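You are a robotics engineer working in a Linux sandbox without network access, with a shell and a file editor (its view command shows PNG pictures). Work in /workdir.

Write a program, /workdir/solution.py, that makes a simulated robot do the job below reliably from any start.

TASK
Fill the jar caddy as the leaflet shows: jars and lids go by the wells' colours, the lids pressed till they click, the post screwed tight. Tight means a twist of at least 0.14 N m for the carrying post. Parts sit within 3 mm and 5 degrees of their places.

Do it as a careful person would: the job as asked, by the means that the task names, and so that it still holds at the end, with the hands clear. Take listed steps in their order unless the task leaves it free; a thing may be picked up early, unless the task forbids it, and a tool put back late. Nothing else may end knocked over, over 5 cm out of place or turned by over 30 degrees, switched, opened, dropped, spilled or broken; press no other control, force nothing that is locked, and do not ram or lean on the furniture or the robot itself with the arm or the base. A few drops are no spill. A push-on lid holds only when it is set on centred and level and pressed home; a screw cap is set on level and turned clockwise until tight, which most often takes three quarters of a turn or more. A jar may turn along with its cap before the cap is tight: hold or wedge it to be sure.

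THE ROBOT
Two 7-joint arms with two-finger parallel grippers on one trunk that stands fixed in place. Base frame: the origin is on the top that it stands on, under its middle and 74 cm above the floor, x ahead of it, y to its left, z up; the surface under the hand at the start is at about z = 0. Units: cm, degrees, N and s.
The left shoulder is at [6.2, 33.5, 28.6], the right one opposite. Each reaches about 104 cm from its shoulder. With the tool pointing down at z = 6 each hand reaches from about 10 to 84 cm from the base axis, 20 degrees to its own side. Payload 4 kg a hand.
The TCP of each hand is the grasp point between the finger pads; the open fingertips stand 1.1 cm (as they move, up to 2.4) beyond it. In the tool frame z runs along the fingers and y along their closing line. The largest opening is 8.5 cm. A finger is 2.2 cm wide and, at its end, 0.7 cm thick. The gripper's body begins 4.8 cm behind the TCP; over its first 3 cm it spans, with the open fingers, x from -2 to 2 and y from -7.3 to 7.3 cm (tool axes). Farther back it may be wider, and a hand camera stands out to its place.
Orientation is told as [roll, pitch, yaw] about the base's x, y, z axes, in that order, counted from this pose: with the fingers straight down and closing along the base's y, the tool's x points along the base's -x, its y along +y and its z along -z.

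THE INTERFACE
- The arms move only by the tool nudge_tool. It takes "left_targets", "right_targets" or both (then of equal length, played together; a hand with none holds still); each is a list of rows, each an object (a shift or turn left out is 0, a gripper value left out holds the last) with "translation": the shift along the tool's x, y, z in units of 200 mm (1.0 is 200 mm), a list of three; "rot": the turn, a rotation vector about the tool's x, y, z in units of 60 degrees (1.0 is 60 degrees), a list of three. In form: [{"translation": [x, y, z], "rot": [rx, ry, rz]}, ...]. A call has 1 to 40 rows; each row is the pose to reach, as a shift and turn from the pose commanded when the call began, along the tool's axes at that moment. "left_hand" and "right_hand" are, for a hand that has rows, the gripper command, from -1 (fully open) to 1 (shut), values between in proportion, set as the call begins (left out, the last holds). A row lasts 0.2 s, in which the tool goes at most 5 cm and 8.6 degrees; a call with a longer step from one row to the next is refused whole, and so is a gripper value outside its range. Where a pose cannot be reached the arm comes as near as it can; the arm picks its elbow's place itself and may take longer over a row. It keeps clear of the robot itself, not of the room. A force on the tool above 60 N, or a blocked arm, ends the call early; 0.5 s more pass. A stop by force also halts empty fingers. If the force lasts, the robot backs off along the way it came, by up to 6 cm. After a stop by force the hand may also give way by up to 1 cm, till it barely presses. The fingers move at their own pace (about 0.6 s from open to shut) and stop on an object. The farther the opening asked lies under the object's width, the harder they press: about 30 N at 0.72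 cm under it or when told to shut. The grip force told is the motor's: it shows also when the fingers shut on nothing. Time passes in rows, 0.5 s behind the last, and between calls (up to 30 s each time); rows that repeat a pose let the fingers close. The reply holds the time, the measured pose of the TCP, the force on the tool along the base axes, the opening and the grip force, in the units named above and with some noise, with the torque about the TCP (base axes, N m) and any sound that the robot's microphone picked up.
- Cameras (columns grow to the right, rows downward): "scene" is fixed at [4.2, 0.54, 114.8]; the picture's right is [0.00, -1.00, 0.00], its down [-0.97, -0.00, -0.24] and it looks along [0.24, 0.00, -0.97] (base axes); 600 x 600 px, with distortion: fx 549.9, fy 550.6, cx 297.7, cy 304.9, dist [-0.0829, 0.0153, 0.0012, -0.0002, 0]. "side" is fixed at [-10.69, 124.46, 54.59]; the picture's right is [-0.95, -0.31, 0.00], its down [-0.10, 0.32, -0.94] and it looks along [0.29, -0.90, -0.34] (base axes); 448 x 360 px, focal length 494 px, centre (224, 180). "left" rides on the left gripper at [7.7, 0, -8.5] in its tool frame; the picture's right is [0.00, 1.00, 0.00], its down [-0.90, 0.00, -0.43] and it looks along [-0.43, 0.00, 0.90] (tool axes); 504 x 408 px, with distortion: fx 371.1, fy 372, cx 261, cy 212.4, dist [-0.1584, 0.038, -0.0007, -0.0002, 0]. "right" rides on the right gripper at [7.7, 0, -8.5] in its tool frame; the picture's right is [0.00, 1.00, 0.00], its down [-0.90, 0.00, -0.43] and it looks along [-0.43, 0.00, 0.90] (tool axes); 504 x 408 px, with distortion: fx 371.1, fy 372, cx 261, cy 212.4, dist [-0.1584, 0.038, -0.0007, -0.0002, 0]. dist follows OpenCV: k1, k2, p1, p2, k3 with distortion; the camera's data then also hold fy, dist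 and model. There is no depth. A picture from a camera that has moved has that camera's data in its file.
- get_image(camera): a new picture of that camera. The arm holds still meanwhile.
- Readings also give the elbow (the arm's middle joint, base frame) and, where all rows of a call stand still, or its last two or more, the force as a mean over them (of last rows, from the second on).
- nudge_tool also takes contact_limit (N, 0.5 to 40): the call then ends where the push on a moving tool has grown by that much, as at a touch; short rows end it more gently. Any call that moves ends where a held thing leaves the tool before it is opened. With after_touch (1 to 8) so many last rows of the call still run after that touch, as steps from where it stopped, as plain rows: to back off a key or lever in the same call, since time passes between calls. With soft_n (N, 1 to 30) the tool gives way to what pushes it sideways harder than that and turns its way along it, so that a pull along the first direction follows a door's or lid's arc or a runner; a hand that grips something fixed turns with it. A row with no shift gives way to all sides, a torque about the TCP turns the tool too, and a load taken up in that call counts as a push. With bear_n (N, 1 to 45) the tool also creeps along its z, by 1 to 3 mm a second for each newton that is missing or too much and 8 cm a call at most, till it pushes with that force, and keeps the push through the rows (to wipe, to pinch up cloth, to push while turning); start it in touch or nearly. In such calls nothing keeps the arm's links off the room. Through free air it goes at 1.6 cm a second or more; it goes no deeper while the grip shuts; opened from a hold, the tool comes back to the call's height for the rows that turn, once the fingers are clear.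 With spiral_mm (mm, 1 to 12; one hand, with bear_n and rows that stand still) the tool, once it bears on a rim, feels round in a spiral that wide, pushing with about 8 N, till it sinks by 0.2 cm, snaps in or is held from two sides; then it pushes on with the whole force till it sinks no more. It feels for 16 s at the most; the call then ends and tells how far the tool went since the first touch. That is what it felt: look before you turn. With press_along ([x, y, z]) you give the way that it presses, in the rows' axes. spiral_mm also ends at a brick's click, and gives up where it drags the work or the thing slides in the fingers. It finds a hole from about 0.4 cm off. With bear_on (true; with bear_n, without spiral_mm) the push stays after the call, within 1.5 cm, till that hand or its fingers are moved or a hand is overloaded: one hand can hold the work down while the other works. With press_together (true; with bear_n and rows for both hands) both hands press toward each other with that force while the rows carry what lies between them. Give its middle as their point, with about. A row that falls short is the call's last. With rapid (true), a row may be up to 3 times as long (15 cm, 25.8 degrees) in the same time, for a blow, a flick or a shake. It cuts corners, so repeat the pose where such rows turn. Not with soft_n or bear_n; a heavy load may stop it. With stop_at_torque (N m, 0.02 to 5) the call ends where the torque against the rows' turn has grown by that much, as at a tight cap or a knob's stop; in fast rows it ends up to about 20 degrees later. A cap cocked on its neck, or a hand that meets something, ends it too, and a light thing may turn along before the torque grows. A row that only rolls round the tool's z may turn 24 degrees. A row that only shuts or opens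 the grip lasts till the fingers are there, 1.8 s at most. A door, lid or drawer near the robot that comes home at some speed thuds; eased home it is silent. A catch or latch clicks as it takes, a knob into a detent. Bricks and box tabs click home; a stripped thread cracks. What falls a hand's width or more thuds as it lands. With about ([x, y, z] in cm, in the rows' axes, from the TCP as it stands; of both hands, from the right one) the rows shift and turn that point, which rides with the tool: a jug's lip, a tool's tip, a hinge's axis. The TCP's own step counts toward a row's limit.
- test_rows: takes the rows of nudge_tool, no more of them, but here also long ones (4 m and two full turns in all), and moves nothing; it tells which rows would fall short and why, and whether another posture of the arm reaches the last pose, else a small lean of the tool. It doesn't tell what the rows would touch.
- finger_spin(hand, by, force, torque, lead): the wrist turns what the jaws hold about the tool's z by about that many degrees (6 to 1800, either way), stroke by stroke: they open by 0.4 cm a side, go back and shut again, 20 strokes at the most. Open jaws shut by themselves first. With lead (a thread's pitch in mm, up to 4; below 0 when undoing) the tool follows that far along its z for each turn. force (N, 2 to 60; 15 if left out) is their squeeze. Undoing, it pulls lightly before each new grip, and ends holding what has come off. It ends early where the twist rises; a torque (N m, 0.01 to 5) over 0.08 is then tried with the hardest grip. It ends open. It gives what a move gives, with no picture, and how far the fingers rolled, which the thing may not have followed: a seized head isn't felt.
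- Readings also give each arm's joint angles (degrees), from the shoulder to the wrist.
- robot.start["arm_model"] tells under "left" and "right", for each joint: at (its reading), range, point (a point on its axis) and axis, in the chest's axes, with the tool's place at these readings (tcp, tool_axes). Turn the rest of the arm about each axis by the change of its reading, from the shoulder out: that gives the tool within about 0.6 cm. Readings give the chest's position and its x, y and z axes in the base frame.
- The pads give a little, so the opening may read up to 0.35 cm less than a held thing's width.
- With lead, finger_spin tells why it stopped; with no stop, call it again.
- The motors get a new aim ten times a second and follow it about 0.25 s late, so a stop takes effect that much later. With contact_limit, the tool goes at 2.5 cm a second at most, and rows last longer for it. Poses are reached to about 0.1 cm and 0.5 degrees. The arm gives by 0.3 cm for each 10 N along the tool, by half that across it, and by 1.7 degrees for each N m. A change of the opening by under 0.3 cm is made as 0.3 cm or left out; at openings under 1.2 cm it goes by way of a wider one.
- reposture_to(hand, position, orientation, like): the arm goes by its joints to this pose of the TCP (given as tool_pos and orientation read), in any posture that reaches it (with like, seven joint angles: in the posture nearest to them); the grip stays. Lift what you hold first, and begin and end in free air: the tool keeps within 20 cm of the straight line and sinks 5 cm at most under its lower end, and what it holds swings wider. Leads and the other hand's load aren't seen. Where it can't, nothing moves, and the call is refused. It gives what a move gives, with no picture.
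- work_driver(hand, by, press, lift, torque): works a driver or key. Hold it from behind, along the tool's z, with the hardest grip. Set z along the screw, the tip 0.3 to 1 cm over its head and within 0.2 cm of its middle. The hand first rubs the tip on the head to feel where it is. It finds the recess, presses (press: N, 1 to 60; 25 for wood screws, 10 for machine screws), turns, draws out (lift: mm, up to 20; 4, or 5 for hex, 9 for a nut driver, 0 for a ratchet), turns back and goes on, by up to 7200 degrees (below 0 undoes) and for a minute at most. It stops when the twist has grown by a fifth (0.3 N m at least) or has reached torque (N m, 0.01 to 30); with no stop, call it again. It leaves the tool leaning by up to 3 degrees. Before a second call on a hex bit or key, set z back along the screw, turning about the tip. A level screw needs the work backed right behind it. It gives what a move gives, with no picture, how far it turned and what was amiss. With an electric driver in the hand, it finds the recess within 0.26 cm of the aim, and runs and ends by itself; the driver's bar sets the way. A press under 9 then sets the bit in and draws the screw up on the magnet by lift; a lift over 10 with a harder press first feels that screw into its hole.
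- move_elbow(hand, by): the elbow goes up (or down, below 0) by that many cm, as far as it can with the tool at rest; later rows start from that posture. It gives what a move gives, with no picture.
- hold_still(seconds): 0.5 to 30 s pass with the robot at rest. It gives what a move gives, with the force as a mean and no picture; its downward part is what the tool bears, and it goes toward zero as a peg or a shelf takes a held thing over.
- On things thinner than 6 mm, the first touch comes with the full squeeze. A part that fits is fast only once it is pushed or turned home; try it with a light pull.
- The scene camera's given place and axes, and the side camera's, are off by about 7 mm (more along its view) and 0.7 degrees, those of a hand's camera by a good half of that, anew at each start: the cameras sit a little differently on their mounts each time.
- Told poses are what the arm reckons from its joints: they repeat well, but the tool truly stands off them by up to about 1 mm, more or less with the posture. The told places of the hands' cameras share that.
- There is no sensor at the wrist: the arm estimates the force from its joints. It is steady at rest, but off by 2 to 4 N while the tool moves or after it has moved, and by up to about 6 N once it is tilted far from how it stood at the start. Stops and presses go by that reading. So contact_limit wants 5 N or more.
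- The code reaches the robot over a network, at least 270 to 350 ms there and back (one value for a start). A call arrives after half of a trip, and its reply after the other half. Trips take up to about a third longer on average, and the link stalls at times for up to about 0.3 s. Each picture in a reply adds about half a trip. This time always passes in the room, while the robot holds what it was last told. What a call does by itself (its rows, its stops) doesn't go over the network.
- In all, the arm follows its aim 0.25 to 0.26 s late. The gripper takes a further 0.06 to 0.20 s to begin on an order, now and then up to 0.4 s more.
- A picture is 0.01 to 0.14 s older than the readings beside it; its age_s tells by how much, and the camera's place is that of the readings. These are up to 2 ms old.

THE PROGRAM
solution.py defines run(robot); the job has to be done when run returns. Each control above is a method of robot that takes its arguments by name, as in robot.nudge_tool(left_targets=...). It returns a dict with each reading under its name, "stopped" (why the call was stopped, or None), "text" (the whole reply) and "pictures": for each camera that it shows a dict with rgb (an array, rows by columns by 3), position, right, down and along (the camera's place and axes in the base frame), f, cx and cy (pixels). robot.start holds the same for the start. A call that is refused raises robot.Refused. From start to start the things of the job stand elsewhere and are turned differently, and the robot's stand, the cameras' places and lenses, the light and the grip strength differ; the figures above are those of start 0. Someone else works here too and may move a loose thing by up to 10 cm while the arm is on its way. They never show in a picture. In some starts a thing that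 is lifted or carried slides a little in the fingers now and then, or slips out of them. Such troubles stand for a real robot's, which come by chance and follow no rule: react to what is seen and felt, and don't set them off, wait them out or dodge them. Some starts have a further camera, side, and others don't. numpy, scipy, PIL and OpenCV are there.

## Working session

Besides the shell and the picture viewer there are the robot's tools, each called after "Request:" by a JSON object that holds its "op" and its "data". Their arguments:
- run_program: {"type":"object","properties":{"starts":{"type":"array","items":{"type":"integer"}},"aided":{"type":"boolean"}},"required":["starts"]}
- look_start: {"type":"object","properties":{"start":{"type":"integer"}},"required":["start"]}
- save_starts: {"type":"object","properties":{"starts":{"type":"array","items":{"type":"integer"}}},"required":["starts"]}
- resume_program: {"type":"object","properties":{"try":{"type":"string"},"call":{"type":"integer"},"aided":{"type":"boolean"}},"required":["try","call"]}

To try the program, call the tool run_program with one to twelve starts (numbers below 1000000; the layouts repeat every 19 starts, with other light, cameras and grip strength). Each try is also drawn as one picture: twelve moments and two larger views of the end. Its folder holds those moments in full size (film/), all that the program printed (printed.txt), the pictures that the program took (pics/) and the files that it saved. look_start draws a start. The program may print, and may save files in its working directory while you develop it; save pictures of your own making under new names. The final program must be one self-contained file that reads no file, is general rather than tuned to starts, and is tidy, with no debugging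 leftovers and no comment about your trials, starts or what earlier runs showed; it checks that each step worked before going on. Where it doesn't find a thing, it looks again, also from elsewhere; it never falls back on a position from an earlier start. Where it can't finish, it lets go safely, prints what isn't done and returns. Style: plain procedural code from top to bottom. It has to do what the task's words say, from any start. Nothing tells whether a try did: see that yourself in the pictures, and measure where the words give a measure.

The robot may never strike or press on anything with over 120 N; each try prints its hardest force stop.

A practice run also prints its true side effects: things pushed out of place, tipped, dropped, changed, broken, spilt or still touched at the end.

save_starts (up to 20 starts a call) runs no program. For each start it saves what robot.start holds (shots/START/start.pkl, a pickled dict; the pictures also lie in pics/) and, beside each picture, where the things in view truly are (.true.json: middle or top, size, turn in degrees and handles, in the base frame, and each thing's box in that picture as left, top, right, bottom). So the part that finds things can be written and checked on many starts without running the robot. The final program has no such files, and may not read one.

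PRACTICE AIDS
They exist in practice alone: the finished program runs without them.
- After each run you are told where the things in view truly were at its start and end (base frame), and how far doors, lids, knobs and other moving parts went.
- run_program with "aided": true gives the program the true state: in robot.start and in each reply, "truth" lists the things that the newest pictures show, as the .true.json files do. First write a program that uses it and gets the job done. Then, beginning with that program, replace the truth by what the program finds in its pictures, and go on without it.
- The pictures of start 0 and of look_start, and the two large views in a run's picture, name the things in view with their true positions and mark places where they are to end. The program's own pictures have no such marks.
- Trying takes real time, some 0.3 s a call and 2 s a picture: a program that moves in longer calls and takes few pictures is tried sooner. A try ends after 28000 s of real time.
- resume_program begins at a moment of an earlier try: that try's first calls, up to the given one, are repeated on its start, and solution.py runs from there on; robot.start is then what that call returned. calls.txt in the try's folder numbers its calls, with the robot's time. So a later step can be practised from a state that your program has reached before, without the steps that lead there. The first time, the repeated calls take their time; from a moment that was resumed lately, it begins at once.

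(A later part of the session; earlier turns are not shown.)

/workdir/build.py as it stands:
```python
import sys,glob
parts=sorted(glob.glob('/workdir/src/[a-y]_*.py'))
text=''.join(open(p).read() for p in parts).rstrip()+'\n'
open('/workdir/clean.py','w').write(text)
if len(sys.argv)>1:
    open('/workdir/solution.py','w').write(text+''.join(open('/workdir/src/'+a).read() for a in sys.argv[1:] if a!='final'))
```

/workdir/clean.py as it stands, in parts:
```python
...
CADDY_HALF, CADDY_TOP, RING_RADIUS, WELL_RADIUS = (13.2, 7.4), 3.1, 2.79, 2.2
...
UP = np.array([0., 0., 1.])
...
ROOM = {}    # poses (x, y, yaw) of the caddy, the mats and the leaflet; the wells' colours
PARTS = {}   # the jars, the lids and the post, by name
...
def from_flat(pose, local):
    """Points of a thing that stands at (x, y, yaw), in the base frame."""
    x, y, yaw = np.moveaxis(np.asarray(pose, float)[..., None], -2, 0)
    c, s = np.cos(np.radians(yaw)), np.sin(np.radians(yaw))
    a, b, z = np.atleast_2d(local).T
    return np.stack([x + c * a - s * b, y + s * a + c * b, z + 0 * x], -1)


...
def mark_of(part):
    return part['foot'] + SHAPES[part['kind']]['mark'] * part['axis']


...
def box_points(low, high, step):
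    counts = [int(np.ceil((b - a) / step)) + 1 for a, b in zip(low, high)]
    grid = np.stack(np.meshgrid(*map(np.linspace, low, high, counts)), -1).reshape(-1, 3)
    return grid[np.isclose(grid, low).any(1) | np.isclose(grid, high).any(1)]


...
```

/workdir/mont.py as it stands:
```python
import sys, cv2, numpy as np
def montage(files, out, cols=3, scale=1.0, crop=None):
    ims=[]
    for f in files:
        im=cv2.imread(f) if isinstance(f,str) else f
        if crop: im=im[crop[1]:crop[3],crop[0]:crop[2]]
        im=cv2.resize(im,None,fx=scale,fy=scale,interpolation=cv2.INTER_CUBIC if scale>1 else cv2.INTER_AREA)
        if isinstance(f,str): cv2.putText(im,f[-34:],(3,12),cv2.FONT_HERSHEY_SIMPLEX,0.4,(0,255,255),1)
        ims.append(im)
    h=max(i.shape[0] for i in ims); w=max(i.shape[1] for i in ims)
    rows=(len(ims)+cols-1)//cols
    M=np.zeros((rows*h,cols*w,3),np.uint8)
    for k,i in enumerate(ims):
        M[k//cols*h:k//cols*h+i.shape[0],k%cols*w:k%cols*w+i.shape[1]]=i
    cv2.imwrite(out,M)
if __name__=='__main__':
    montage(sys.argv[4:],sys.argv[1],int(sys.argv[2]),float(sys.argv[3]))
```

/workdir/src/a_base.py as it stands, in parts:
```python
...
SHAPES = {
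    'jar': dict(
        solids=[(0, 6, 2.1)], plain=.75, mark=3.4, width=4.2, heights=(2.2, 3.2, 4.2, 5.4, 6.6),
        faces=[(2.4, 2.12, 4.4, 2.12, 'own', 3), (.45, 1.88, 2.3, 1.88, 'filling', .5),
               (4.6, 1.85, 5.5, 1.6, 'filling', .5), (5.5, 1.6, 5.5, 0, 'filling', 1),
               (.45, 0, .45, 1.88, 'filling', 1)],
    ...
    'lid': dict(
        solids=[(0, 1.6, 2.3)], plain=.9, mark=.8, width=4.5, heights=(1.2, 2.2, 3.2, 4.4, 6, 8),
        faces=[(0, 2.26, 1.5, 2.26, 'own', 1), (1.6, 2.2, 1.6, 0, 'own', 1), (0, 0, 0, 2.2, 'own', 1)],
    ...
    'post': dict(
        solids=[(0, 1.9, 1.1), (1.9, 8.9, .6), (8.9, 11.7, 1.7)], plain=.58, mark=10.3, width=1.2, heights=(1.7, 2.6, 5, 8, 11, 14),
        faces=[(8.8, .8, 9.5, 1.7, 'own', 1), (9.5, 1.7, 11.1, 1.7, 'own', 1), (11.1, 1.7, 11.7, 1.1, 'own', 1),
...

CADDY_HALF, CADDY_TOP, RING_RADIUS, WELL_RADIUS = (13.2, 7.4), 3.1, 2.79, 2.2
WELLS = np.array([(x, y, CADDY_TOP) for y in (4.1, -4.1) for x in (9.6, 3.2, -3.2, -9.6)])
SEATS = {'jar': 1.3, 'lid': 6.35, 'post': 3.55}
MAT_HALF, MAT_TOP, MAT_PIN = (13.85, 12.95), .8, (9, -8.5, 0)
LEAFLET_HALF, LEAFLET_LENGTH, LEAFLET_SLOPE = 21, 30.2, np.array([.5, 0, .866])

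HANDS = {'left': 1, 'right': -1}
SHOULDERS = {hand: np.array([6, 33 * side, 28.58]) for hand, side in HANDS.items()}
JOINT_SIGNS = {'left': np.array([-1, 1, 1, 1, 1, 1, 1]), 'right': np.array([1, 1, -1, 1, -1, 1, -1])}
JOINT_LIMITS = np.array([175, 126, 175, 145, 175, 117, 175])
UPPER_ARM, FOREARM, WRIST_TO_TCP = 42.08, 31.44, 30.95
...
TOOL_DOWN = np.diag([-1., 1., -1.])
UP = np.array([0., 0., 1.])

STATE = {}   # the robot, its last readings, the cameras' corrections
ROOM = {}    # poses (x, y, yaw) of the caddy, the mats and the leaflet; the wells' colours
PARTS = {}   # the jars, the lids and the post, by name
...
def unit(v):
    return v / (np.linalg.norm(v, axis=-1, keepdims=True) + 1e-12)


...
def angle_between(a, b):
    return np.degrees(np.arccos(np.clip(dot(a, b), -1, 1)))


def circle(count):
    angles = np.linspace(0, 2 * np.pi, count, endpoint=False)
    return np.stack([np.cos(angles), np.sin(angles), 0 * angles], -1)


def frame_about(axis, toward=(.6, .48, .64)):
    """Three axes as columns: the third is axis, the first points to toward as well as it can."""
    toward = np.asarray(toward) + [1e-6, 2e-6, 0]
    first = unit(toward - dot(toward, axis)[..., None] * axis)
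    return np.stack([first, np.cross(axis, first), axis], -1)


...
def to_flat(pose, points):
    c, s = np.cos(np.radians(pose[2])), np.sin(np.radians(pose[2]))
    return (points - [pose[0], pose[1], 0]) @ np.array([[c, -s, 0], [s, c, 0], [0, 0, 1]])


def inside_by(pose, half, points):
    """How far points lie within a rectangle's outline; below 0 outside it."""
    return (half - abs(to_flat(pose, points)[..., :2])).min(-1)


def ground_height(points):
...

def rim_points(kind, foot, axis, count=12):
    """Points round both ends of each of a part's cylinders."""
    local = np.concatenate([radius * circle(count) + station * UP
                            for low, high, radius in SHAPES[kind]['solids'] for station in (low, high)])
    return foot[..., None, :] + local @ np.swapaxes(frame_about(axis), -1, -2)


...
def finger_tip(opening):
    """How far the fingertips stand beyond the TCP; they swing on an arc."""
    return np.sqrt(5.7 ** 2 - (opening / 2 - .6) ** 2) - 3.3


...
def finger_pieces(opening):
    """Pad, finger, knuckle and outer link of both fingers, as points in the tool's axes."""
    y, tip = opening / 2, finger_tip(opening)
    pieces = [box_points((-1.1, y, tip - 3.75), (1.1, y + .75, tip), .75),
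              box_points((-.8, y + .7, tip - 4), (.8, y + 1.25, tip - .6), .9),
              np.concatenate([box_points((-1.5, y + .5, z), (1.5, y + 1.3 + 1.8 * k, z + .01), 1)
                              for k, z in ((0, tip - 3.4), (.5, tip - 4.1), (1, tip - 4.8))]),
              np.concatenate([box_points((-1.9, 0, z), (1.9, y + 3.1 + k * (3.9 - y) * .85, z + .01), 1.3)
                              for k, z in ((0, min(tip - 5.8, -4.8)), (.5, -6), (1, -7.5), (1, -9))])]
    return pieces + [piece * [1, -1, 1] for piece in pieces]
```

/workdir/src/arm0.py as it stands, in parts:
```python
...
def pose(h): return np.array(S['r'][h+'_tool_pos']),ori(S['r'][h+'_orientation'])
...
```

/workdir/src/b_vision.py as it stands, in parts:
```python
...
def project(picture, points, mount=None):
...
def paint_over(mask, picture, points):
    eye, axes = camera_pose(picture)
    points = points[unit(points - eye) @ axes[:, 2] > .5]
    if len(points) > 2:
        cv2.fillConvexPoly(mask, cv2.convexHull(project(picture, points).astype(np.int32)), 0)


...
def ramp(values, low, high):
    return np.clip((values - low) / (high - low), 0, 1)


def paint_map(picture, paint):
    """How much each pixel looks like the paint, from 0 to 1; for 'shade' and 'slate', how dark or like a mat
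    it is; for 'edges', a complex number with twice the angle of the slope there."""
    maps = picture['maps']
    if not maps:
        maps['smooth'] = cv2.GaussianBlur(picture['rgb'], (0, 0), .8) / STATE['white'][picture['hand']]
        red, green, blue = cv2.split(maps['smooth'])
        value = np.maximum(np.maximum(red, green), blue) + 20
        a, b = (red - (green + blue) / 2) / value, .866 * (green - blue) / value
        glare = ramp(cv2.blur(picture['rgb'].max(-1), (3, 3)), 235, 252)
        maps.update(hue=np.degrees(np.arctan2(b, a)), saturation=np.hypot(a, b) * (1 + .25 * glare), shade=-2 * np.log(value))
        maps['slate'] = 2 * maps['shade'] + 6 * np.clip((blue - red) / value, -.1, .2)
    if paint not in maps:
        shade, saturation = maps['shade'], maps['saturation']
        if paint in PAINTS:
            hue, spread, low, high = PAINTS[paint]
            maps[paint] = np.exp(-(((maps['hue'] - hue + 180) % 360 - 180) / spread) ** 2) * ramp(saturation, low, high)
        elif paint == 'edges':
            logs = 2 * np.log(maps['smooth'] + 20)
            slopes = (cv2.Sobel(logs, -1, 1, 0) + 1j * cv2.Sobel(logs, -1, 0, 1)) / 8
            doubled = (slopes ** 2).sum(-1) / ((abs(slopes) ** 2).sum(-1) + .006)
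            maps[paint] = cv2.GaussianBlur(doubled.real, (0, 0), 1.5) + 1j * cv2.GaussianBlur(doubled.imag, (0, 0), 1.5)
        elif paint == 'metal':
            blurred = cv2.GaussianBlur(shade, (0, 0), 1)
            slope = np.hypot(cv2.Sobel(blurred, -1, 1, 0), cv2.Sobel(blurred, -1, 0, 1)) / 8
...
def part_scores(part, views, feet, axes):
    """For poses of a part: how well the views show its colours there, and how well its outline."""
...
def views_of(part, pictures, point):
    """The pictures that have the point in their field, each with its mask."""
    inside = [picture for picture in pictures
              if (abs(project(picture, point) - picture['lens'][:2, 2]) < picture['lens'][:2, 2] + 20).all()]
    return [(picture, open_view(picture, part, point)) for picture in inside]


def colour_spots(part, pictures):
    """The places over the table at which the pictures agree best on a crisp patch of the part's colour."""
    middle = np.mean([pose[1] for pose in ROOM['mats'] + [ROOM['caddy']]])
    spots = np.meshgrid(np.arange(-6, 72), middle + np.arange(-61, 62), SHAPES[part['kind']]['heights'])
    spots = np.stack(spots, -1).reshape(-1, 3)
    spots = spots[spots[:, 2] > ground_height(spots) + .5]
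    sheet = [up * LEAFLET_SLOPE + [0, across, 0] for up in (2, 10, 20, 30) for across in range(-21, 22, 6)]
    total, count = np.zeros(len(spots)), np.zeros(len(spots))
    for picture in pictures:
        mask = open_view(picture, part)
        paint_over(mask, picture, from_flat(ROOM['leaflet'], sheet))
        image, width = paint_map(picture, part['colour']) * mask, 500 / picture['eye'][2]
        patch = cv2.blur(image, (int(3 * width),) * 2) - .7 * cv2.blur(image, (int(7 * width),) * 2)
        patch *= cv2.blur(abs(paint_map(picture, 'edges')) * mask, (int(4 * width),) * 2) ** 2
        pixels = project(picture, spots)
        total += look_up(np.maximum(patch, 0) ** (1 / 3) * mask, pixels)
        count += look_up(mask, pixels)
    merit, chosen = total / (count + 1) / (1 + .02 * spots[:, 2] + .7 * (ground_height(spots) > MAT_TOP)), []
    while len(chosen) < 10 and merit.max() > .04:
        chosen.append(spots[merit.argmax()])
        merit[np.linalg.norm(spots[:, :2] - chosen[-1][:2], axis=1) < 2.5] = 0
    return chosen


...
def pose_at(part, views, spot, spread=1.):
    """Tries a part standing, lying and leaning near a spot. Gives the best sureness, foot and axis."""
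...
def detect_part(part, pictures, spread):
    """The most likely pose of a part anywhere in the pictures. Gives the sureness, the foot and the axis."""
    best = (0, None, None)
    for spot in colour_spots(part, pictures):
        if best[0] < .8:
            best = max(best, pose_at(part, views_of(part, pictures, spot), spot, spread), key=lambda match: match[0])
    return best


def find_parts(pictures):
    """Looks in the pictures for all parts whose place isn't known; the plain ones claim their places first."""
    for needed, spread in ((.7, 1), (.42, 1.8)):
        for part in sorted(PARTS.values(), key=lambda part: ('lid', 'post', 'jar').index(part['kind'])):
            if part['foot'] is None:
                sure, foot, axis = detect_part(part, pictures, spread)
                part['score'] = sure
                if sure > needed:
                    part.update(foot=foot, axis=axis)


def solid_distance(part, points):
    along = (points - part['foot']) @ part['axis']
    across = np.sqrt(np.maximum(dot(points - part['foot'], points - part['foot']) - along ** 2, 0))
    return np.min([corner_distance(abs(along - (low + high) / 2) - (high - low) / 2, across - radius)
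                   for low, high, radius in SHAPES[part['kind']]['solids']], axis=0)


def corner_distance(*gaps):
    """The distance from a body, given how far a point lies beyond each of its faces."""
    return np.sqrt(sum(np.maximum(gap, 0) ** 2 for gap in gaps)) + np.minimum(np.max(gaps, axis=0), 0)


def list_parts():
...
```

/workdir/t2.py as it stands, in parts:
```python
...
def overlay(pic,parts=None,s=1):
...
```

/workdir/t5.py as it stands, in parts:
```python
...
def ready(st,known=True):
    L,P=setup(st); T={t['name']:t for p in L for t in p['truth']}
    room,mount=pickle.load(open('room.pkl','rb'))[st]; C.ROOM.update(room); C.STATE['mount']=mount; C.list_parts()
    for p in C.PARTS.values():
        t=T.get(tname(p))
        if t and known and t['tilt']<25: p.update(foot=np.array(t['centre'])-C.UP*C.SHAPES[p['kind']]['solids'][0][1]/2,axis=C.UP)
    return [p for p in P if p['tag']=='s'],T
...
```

View /workdir/v/a.png

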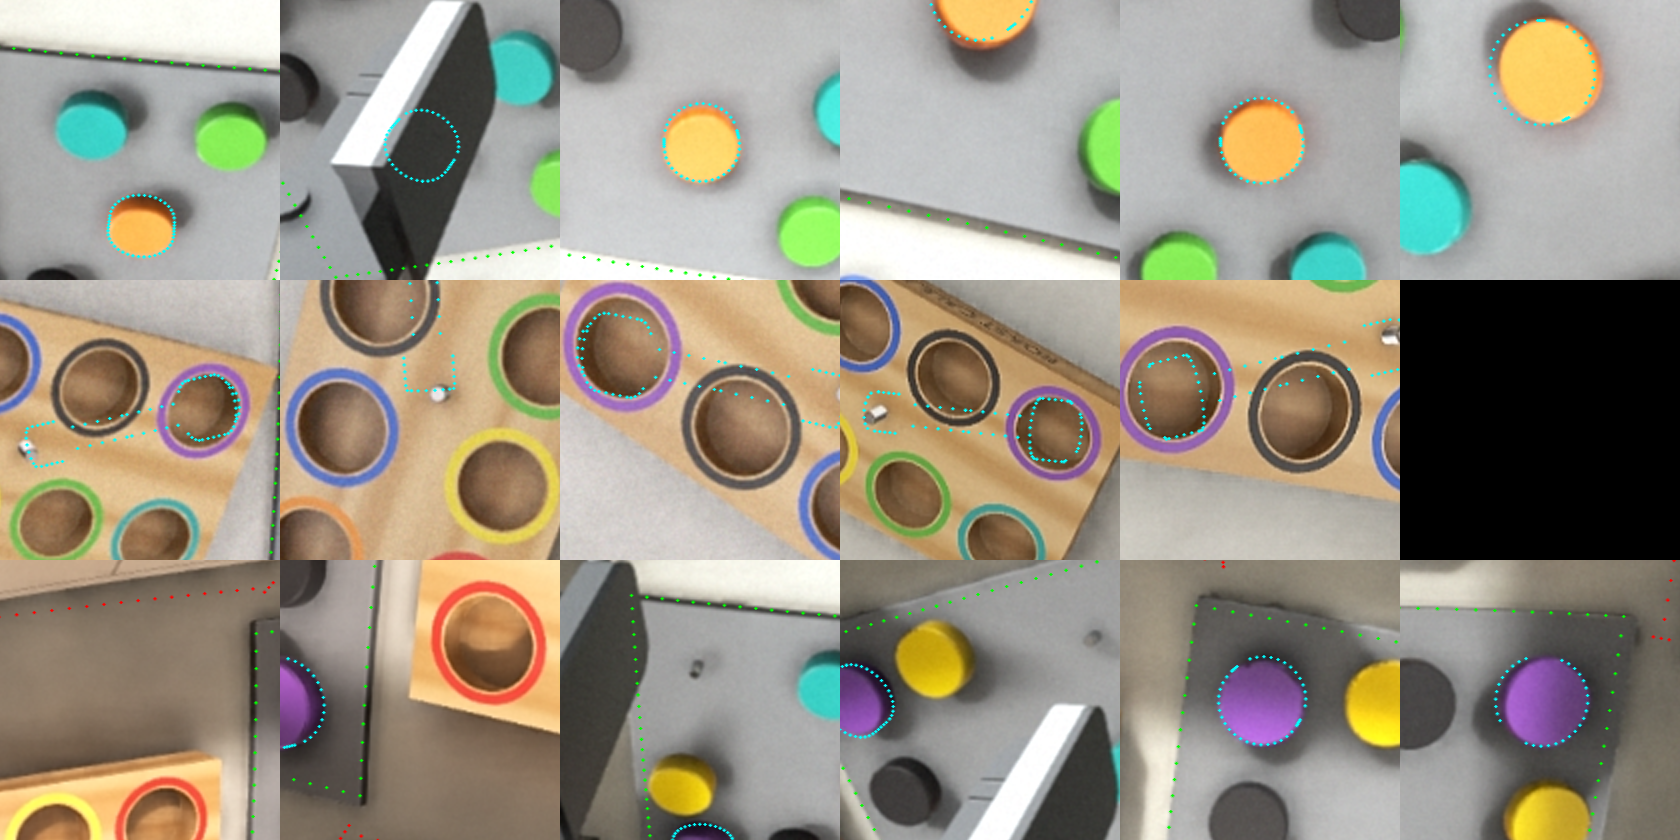

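```bash
cd /workdir; export OMP_NUM_THREADS=1 OPENBLAS_NUM_THREADS=1; cat > t6.py <<'E'
from t5 import *
ims=[]
S,T=ready(30); p=C.PARTS['post']; print(np.array(C.colour_spots(p,S)).round(1).tolist())
c=C.from_flat(C.ROOM['mats'][1],C.MAT_PIN)[0]+[0,0,11]; print(c)
V=C.views_of(p,S,c); k=C.pose_at(p,V,c); print(k,C.part_scores(p,V,k[1][None],k[2][None]).T); p.update(foot=k[1],axis=k[2])
for pic,m in V[:6]:
    u=np.clip(C.project(pic,c-[0,0,4]),70,[434,338]).astype(int); sl=np.s_[2*u[1]-140:2*u[1]+140,2*u[0]-140:2*u[0]+140]
    ims+=[overlay(pic,[p],2)[sl],cv2.resize(np.uint8(np.dstack([C.paint_map(pic,k)*255 for k in ('wood','metal')]+[255-255*m])),None,fx=2,fy=2)[sl]]
montage(ims,'v/a.png',6,1)
for st in (38,20,21,22,23):
    S,T=ready(st); p=C.PARTS['post']; k=C.detect_part(p,S,1); print(st,k[0],C.part_scores(p,C.views_of(p,S,k[1]),k[1][None],k[2][None]).T)
E
python t6.py
```

```text
[[34.0, -21.5, 1.7], [42.0, 3.5, 2.6], [29.0, 2.5, 1.7], [38.0, 18.5, 2.6], [48.0, 18.5, 1.7], [39.0, -2.5, 2.6], [40.0, -7.5, 1.7], [44.0, 9.5, 2.6], [50.0, 15.5, 1.7], [36.0, 12.5, 2.6]]
[ 46.015 -30.34   11.   ]
(np.float64(1.0215855058806245), array([ 45.969, -30.672,   0.564]), array([ 0.003, -0.   ,  1.   ])) [[0.689 0.398]]
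38 0.908383305928869 [[0.819 0.418]]
20 0.9238220792589178 [[0.844 0.401]]
21 0.7942454610123518 [[0.713 0.339]]
22 0.9619480600644389 [[0.872 0.387]]
23 0.8687428356263648 [[0.821 0.427]]
```

View /workdir/v/a.png

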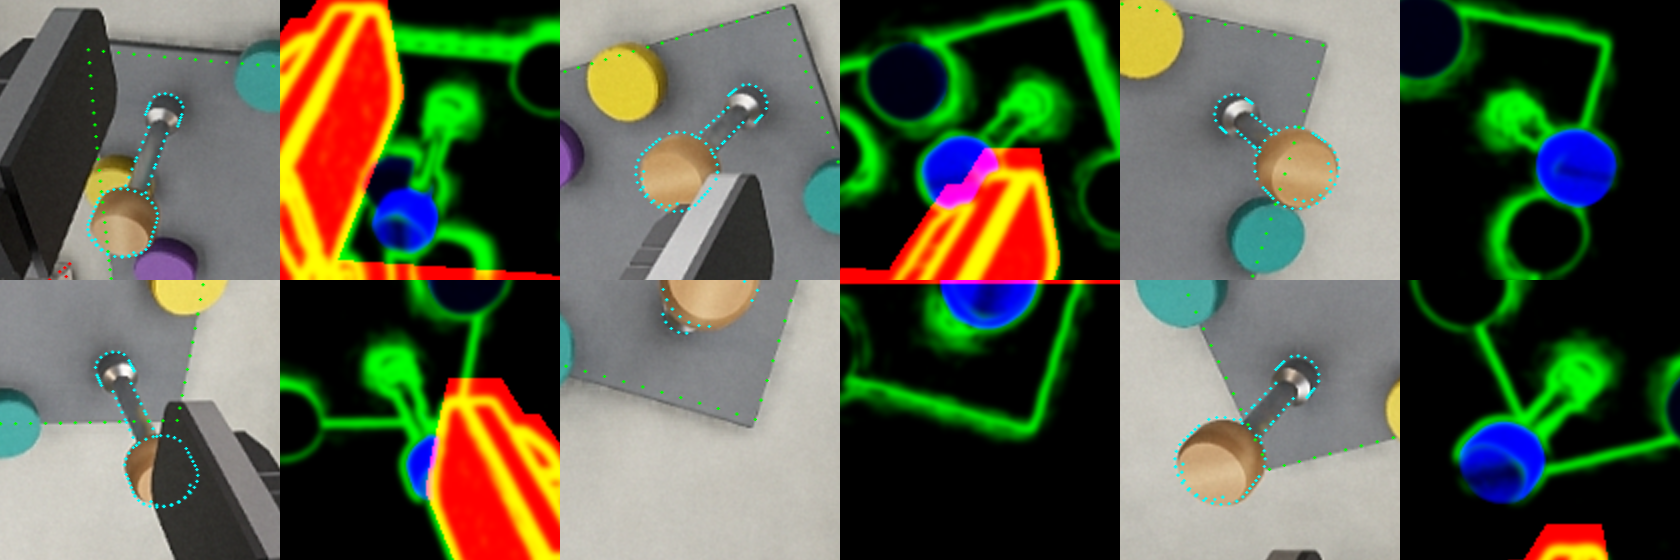

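```bash
cd /workdir; export OMP_NUM_THREADS=1 OPENBLAS_NUM_THREADS=1; python - <<'E'
s=open('src/b_vision.py').read()
s=s.replace('def colour_spots(part, pictures):','def colour_spots(part, pictures, on_caddy):')
s=s.replace("""        paint_over(mask, picture, from_flat(ROOM['leaflet'], sheet))
""","""        paint_over(mask, picture, from_flat(ROOM['leaflet'], sheet))
        if not on_caddy:
            paint_over(mask, picture, from_flat(ROOM['caddy'], box_points(-CADDY_HALF, CADDY_HALF, 5) + CADDY_HALF * UP))
""").replace("box_points(-CADDY_HALF, CADDY_HALF, 5) + CADDY_HALF * UP","box_points((-13.5, -7.7, 0), (13.5, 7.7, CADDY_TOP), 5)")
s=s.replace("for spot in colour_spots(part, pictures):","for spot in colour_spots(part, pictures, on_caddy=spread > 1 and part['kind'] != 'post'):")
s=s.replace("""+ 180) % 360 - 180) / spread) ** 2) * ramp""","""+ 180) % 360 - 180) / spread / maps['glare']) ** 2) * ramp""")
s=s.replace("""        glare = ramp(cv2.blur(picture['rgb'].max(-1), (3, 3)), 235, 252)
        maps.update(hue=np.degrees(np.arctan2(b, a)), saturation=np.hypot(a, b) * (1 + .25 * glare), shade=-2 * np.log(value))
""","""        maps['glare'] = 1 + .8 * ramp(cv2.blur(picture['rgb'].max(-1), (3, 3)), 238, 253)
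        maps.update(hue=np.degrees(np.arctan2(b, a)), saturation=np.hypot(a, b), shade=-2 * np.log(value))
""")
s=s.replace("""                    part.update(foot=foot, axis=axis)

""",'''                    part.update(foot=foot, axis=axis)
    for kind in ('jar', 'lid'):
        sort_colours([part for part in PARTS.values() if part['kind'] == kind and part['foot'] is not None
                      and not part['placed']], pictures)


def sort_colours(parts, pictures):
    """Deals out the poses found among parts of one kind so that their colours match best on the whole."""
    poses = [(part['foot'], part['axis'], views_of(part, pictures, mark_of(part))) for part in parts]
    likeness = [[part_scores(part, views, foot[None], axis[None])[0, 0] + .05 * (foot is part['foot'])
                 for foot, axis, views in poses] for part in parts]
    for part, k in zip(parts, linear_sum_assignment(-np.reshape(likeness, (len(parts),) * 2))[1]):
        part['foot'], part['axis'], _ = poses[k]

''')
open('src/b_vision.py','w').write(s)
E
python build.py; time python t2.py 21 30 31 27 38 26 22 33
```

```text
21 76s [purple jar 0.88 e[ 0.  -0.  -0.4] tilt 1/0] [orange lid 0.59 eNone tilt 3/None] [purple lid 0.7 e[ 0.  -0.2  0.3] tilt 9/0] 
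30 26s 
31 37s [yellow jar 0.73 e[0.1 0.1 0. ] tilt 0/0] [teal jar 0.73 e[-0.   0.1  0. ] tilt 2/0] 
27 15s 
38 13s 
26 17s 
22 15s 
33 17s 
[ 0.012 -0.018  0.024  1.943  0.   ] [0.091 0.089 0.23  5.039 0.   ]
[ 0.006 -0.008  0.002  0.747  1.   ] [0.139 0.12  0.164 1.81  1.   ]
real	1m53.791s
user	3m29.414s
sys	0m1.945s
```

```bash
cd /workdir; cat > src/c_plan.py <<'E'
# ---------------------------------------------------------------- arms and free space

def tool_pose(hand):
    readings = STATE['readings']
    turn = Rotation.from_euler('xyz', readings[f'{hand}_orientation'], degrees=True)
    return np.array(readings[f'{hand}_tool_pos'], float), turn.as_matrix() @ TOOL_DOWN


def joints_of(hand):
    return np.array(STATE['readings'][f'{hand}_joint angles']) * JOINT_SIGNS[hand]


def opening_of(hand):
    return STATE['readings'][f'{hand}_grip_width']


def tool_axes(yaw, pitch=0):
    return Rotation.from_euler('xyz', (0, pitch, yaw), degrees=True).as_matrix() @ TOOL_DOWN


def joints_for(hand, position, axes):
    """The joint angles that reach a pose with the elbow up, or None."""
    wrist = position - WRIST_TO_TCP * axes[:, 2] - SHOULDERS[hand]
    reach = np.linalg.norm(wrist)
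    bend = np.arccos(np.clip((reach ** 2 - UPPER_ARM ** 2 - FOREARM ** 2) / (2 * UPPER_ARM * FOREARM), -1, 1))
    swing = np.arctan2(wrist[1], wrist[0])
    lift = np.arccos(wrist[2] / reach) - np.arctan2(FOREARM * np.sin(bend), UPPER_ARM + FOREARM * np.cos(bend))
    rest = Rotation.from_euler('ZY', (swing, lift + bend)).as_matrix().T @ (axes * [-1, -1, 1])
    sign = 1 if rest[0, 2] > -abs(rest[1, 2]) else -1
    joints = np.degrees([swing, lift, 0, bend, np.arctan2(sign * rest[1, 2], sign * rest[0, 2]),
                         sign * np.arccos(np.clip(rest[2, 2], -1, 1)), np.arctan2(sign * rest[2, 1], -sign * rest[2, 0])])
    return joints if joints[3] > 20 and (abs(joints) < JOINT_LIMITS - 4).all() else None


def arm_chain(hand, joints):
    """Elbows, wrists, TCPs and tool axes for rows of joint angles."""
    joints = np.atleast_2d(joints)
    upper = Rotation.from_euler('ZYZ', joints[:, :3], degrees=True)
    lower = upper * Rotation.from_euler('y', joints[:, 3:4], degrees=True)
    tool = lower * Rotation.from_euler('ZYZ', joints[:, 4:], degrees=True)
    elbows = SHOULDERS[hand] + UPPER_ARM * upper.as_matrix()[..., 2]
    wrists = elbows + FOREARM * lower.as_matrix()[..., 2]
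    return elbows, wrists, wrists + WRIST_TO_TCP * tool.as_matrix()[..., 2], tool.as_matrix() * [-1, -1, 1]


@cache
def hand_points(opening):
    """Points that enclose the hand, its camera and the wrist, in the tool's axes."""
    body = [radius * circle(12) + [0, 0, z] for z, radius in
            ((-10, 4.2), (-12, 4.4), (-14.5, 5.2), (-18, 5.4), (-22, 5.6), (-26, 6), (-31, 6.5), (-36, 5))]
    fittings = [box_points((-5.8, -1.9, -12), (-3, 1.9, -8), 2), box_points((6.4, -1.8, -11.7), (10, 1.8, -8.1), 1.8),
                box_points((3.5, -4.9, -16.6), (8.2, 4.9, -13.3), 2.5)]
    return np.concatenate(finger_pieces(opening) + body + fittings)


def rod_distance(points, start, end, radius):
    start, way = np.array(start, float), np.subtract(end, start)
    shares = np.clip((points - start) @ way / (way @ way), 0, 1)
    return np.linalg.norm(points - start - shares[:, None] * way, axis=1) - radius


def room_distance(points, skip=None):
    """How far points are from all that stands on the table. Heights over flat tops count more, being known well."""
    x, z = points[:, 0], points[:, 2]
    rods = [((0, 0, 0), (0, 0, 120), 5), ((4.5, 0, 0), (4.5, 0, 9), 6.5)]
    rods += [(shoulder * [1, 1, 0], shoulder, 5.5) for shoulder in SHOULDERS.values()]
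    distances = [3 * z]
    if 'leaflet' in ROOM:
        behind, across, _ = to_flat(ROOM['leaflet'], points).T
        distances += [np.max([z * LEAFLET_SLOPE[0] - behind * LEAFLET_SLOPE[2], abs(across) - LEAFLET_HALF,
                              z - LEAFLET_LENGTH * LEAFLET_SLOPE[2]], axis=0) - 1.2,
                      np.maximum(ROOM['leaflet'][0] + SILL_BEHIND - x, z - SILL_TOP), ROOM['leaflet'][0] + WALL_BEHIND - x,
                      np.maximum(-inside_by(ROOM['caddy'], CADDY_HALF, points), 2 * (z - CADDY_TOP))]
        distances += [np.maximum(-inside_by(mat, MAT_HALF, points) - .2, 3 * (z - MAT_TOP)) for mat in ROOM['mats']]
        rods.append((*from_flat(ROOM['caddy'], [(0, 0, 0), (0, 0, STUD_TOP - .4)]), .4))
        rods += [(*from_flat(mat, [(*MAT_PIN, 0), (*MAT_PIN, 1.8)]), .9) for mat in ROOM['mats'] if mat[1] < ROOM['caddy'][1]]
    distances += [rod_distance(points, *rod) for rod in rods]
    low, high = points.min(0) - 14, points.max(0) + 14
    distances += [solid_distance(part, points) for part in PARTS.values() if part is not skip
                  and part['foot'] is not None and (low < part['foot']).all() and (part['foot'] < high).all()]
    return np.min(distances, axis=0)


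def arm_clearance(hand, joints, points):
    """How far an arm at these joint angles keeps from the room, and it and its hand's points from the other arm."""
    other = other_hand(hand)
    elbows, wrists = arm_chain(hand, joints)[:2]
    shares = np.linspace(0, 1, 6)[:, None, None]
    links = np.vstack([*(elbows + shares * (wrists - elbows)), *(elbows + .6 * shares * (SHOULDERS[hand] - elbows))])
    corners = [SHOULDERS[other]] + [a[0] for a in arm_chain(other, joints_of(other))[:3]]
    return min(room_distance(links).min() - 6,
               *(rod_distance(these, start, end, 7 + radius).min()
                 for these, radius in ((links, 6), (points[::5], 0)) for start, end in zip(corners, corners[1:])))


def other_hand(hand):
    return 'left' if hand == 'right' else 'right'


def path_clearance(hand, postures):
    """The least clearance of the arm, the hand and its load as the joints go straight from posture to posture."""
    joints = np.vstack([np.linspace(a, b, 2 + int(abs(b - a)[:6].max() / 3 + abs(b - a)[6] / 12))
                        for a, b in zip(postures, postures[1:])])
    local, held = hand_points(round(opening_of(hand), 1))[::3], STATE['held']
    part = held['part'] if held and held['hand'] == hand else None
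    if part:
        local = np.vstack([local, rim_points(part['kind'], held['grip']['foot'], held['grip']['axis'], 8)])
    positions, axes = arm_chain(hand, joints)[2:]
    points = (positions[:, None] + local @ np.swapaxes(axes, 1, 2)).reshape(-1, 3)
    return min(room_distance(points, part).min(), arm_clearance(hand, joints, points))


# ---------------------------------------------------------------- planning how to move a part

def grips_of(kind):
    """Ways to hold a part: its foot and axis in the tool's axes, with the axis leaning from the hand's by lean."""
    if kind == 'jar':
        table = [(lean, 3.6, 0, 1, 4.2) for lean in (0, 20, 35, 50, 62, 90, 130)]
    elif kind == 'lid':
        tip = finger_tip(4.5)
        table = [(0, .45, 0, tip, 4.5), (90, .8, 0, 1.4, 4.5), (135, 1.25, 1.1, tip, 4.5)]
        table += [(lean, .35, -1.1, tip, 4.5) for lean in (20, 33, 45, 58)]
    else:
        table = [(0, 10.3, 0, .65, 3.4), (-45, 5.2, 0, 1.9, 1.2), (-55, 5.8, 0, 1.9, 1.2), (90, 6.5, 0, 1.8, 1.2)]
    table += [(-lean, station, -x, z, width) for lean, station, x, z, width in table if lean > 0]
    grips = []
    for lean, station, x, z, width in table:
        axis = np.array([np.sin(np.radians(lean)), 0, -np.cos(np.radians(lean))])
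        grips.append(dict(lean=lean, foot=np.array([x, 0, z]) - station * axis, axis=axis, width=width))
    return grips


def holding_pose(grip, foot, axis, closing):
    """The tool's pose at which a part in this grip has this foot and axis, with the fingers closing along closing."""
    axes = frame_about(axis, closing) @ frame_about(grip['axis'], (0, 1, 0)).T
    return foot - axes @ grip['foot'], axes


def drawn_back(position, axes):
    """The place, back along the fingers, from which the hand looks at a part and goes for it."""
    return position - axes[:, 2] * max(9, (HOVER_HEIGHT - position[2]) / max(-axes[2, 2], .75))


def raised(position):
    return position + UP * max(7, HOVER_HEIGHT - position[2])


def grip_clearance(part, grip, position, axes, opening):
    """The least clearance as the open hand comes along its fingers and the shut one goes straight up."""
    shares = np.array([0, .07, .16, .3, .5, .75, 1])[:, None, None]
    coming = hand_points(opening) @ axes.T + position + shares * (drawn_back(position, axes) - position)
    going = hand_points(grip['width']) @ axes.T + position + shares[::2] * (raised(position) - position)
    return room_distance(np.vstack([*coming, *going]), part).min()


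def best_stance(part, hand, grip, foot, axis, slacks, margin):
    """The best turn of the hand round a part at this pose, and the fingers' opening; None if there is no room."""
    stances = []
    round_it = frame_about(axis, np.cross(UP, axis) + .01 * from_flat((0, 0, ROOM['caddy'][2]), (1, 0, 0))[0])
    for closing in circle(24) @ round_it.T:
        position, axes = holding_pose(grip, foot, axis, closing)
        tilt = angle_between(axes[:, 2], -UP)
        if tilt > 66 or any(hand == name and np.linalg.norm(position - place) < 2.5 and np.trace(axes.T @ turn) > 2.7
                            for name, place, turn in STATE['shunned']):
            continue
        joints = [joints_for(hand, place, axes) for place in (position, drawn_back(position, axes), raised(position))]
        if any(angles is None for angles in joints) or np.ptp(joints, axis=0)[4:].max() > 50:
            continue
        strain = np.maximum(abs(np.array(joints)) - JOINT_LIMITS + 18, 0).max() / 14 + max(70 - joints[0][3], 0) / 40
        cost = (tilt / 50) ** 2 + strain + abs(joints[0][6] - joints_of(hand)[6]) / 500 + 3 * axes[2, 1] ** 2
        stances.append(dict(cost=cost, position=position, axes=axes, joints=joints))
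    best = None
    for stance in sorted(stances, key=lambda stance: stance['cost']):
        if best and stance['cost'] >= best['cost']:
            break
        points = hand_points(grip['width']) @ stance['axes'].T + stance['position']
        if arm_clearance(hand, stance['joints'], points) < 1:
            continue
        for slack in slacks:
            opening = round(grip['width'] + slack, 1)
            room = grip_clearance(part, grip, stance['position'], stance['axes'], opening)
            cost = stance['cost'] + 3 * max(1.05 - room, 0) + (slacks[0] - slack)
            if room > margin and (not best or cost < best['cost']):
                best = dict(stance, cost=cost, opening=opening, room=room)
            if room > 1.05 or room < -1:
                break
    return best


def seat_of(part):
    """Where a part's foot belongs in the caddy."""
    place = (0, 0) if part['kind'] == 'post' else WELLS[ROOM['wells'].index(part['colour']), :2]
    return from_flat(ROOM['caddy'], (*place, SEATS[part['kind']]))[0]


def free_places(part, axes):
    """Poses with one of the axes in which a part can rest on level ground, away from other things, the best first."""
    spots = np.meshgrid(np.arange(16, 52, 1.5), layout_middle() + np.arange(-51, 52, 1.5), 0)
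    spots = np.stack(spots, -1).reshape(-1, 3)
    spots[:, 2] = ground_height(spots)
    length = SHAPES[part['kind']]['solids'][-1][1]
    from_shoulders = np.min([np.linalg.norm((spots - shoulder)[:, :2], axis=1) for shoulder in SHOULDERS.values()], 0)
    merit = np.minimum(room_distance(spots + 3 * UP, part), 5 + length / 2) - .3 * np.maximum(29 - from_shoulders, 0)
    merit -= .03 * np.linalg.norm(spots[:, :2] - ROOM['caddy'][:2], axis=1) + .02 * np.linalg.norm(spots - part['foot'], axis=1)
    for mat in ROOM['mats']:
        merit[abs(inside_by(mat, MAT_HALF, spots)) < max(3.5, length / 2 + .5)] -= 20
    merit[spots[:, 2] > MAT_TOP] -= 20
    places = []
    for _ in range(5):
        spot = spots[merit.argmax()]
        merit[np.linalg.norm(spots - spot, axis=1) < 7] -= 3
        for axis in axes:
            foot = spot - length / 2 * axis
            places.append((foot + UP * (spot[2] - rim_points(part['kind'], foot, axis)[:, 2].min()), axis))
    return places


def plan_move(part, margin, to_caddy=True):
    """The next move of a part: to its seat if that can be, else to stand it up in the open, else to lay it anew."""
    kind, grips = part['kind'], grips_of(part['kind'])
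    upright = [grip for grip in grips if abs(grip['lean']) < 70]
    stages = []
    if to_caddy:
        stages.append((upright if kind == 'post' else grips[:1], [(seat_of(part), UP)], None))
    if kind != 'post':
        stages.append((upright, free_places(part, [UP]), grips[:1]))
    if part['axis'][2] < .7:
        stages.append((grips, free_places(part, unit(circle(8) + .063 * (kind == 'post') * UP)), upright))
    for stage_grips, places, next_grips in stages:
        picks = [(hand, grip, best_stance(part, hand, grip, part['foot'], part['axis'], PICK_SLACKS, margin))
                 for hand in HANDS for grip in stage_grips]
        plans = []
        for hand, grip, pick in sorted((pick for pick in picks if pick[2]), key=lambda pick: pick[2]['cost'])[:4]:
            for foot, axis in places:
                put = best_stance(part, hand, grip, foot, axis, PUT_SLACKS, margin)
                if put and (not next_grips or any(best_stance(part, name, then, foot, axis, PICK_SLACKS, .8)
                                                  for name in HANDS for then in next_grips)):
                    plans.append(dict(hand=hand, grip=grip, pick=pick, put=put, foot=foot, axis=axis, final=not next_grips))
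                    break
        if plans:
            return min(plans, key=lambda plan: plan['pick']['cost'] + plan['put']['cost'])
    return None


E
python - <<'E'
s=open('/workdir/src/a_base.py').read()
s=s.replace("CADDY_HALF, CADDY_TOP, RING_RADIUS, WELL_RADIUS = (13.2, 7.4), 3.1, 2.79, 2.2","CADDY_HALF, CADDY_TOP, STUD_TOP, RING_RADIUS, WELL_RADIUS = (13.2, 7.4), 3.1, 4.5, 2.79, 2.2")
s=s.replace("(9, -8.5, 0)\n","(9, -8.5)\n")
s=s.replace("\nHANDS = {","SILL_BEHIND, SILL_TOP, WALL_BEHIND = 14, 21, 20   # from the leaflet's foot\n\nHANDS = {")
s=s.replace("UP = np.array([0., 0., 1.])\n","UP = np.array([0., 0., 1.])\nHOVER_HEIGHT = 17\nPICK_SLACKS, PUT_SLACKS = (2.2, 1.5, .9), (1.2, .7)   # by how much the fingers open wider than a part\n")
s=s.replace(" width=4.2,","").replace(" width=4.5,","").replace(" width=1.2,","")
s=s.replace("def rim_points(",'''def layout_middle():
    return np.mean([pose[1] for pose in ROOM['mats'] + [ROOM['caddy']]])


def rim_points(''')
s=s.replace("    return pieces + [piece * [1, -1, 1] for piece in pieces]\n","    return pieces + [piece * [1, -1, 1] for piece in pieces]\n\n")
open('/workdir/src/a_base.py','w').write(s.rstrip()+'\n\n\n')
s=open('/workdir/src/b_vision.py').read()
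s=s.replace("""    middle = np.mean([pose[1] for pose in ROOM['mats'] + [ROOM['caddy']]])
""","").replace("middle + np.arange(-61, 62)","layout_middle() + np.arange(-61, 62)")
open('/workdir/src/b_vision.py','w').write(s.rstrip()+'\n\n\n')
E
sed -n '/^def fit_part/,/^def views_of/p' src/b_vision.py; ls runs; cat runs/013_start48/calls.txt | head -8; ls runs/013_start48 runs/013_start48/pics | head -20
```

```text
def fit_part(part, views, foot, axis, leeway, reaches=(.45, .3, .2, .12, .12)):
    """Fits a part's pose to its edges, within a leeway in cm. Gives the share that agrees, the foot and the axis."""
    pivot = foot + SHAPES[part['kind']]['mark'] * axis
    values = np.zeros(6)

    def moved(points, values, inverse=False):
        turn = cv2.Rodrigues(values[3:] / 4)[0]
        return (points - pivot - values[:3]) @ turn + pivot if inverse else (points - pivot) @ turn.T + pivot + values[:3]

    for reach in reaches:
        base, tip = moved(np.array([foot, foot + axis]), values)
        edges = [find_edges(picture, mask, part_outline(part, base, tip - base, camera_pose(picture)[0]), reach)
                 for picture, mask in views]
        fixed = [moved(edge[0], values, inverse=True) for edge in edges]

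        def errors(values):
            return np.concatenate([dot(project(picture, moved(points, values)) - edge[1], edge[2])
                                   for (picture, _), points, edge in zip(views, fixed, edges)])

        values = least_squares(lambda v: np.r_[soften(errors(v), max(.8, 6 * reach)), v / leeway], values, max_nfev=10).x
    base, tip = moved(np.array([foot, foot + axis]), values)
    return (abs(errors(values)) < 1.3).sum() / (sum(edge[3] for edge in edges) + 5), base, tip - base


def views_of(part, pictures, point):
002_start0
003_start0
004_start0
005_start0
006_start0
007_start0
008_start0
009_start0
010_start0
011_start19
011_start29
012_start20
012_start21
012_start22
012_start23
012_start24
012_start25
012_start26
012_start27
012_start28
012_start30
013_start31
013_start32
013_start33
013_start34
013_start35
013_start36
013_start37
013_start38
013_start48
1 8.5 s reposture_to
2 12.7 s reposture_to
3 15.7 s reposture_to
4 16.0 s get_image
5 22.7 s reposture_to
6 23.0 s get_image
7 27.1 s reposture_to
8 27.4 s get_image
runs/013_start48:
calls.txt
film
film.png
log.pkl
pics
printed.txt
solution.py

runs/013_start48/pics:
000_left.json
000_left.png
000_right.json
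000_right.png
000_scene.json
000_scene.png
000_side.json
000_side.png
006_left.json
006_left.png
```

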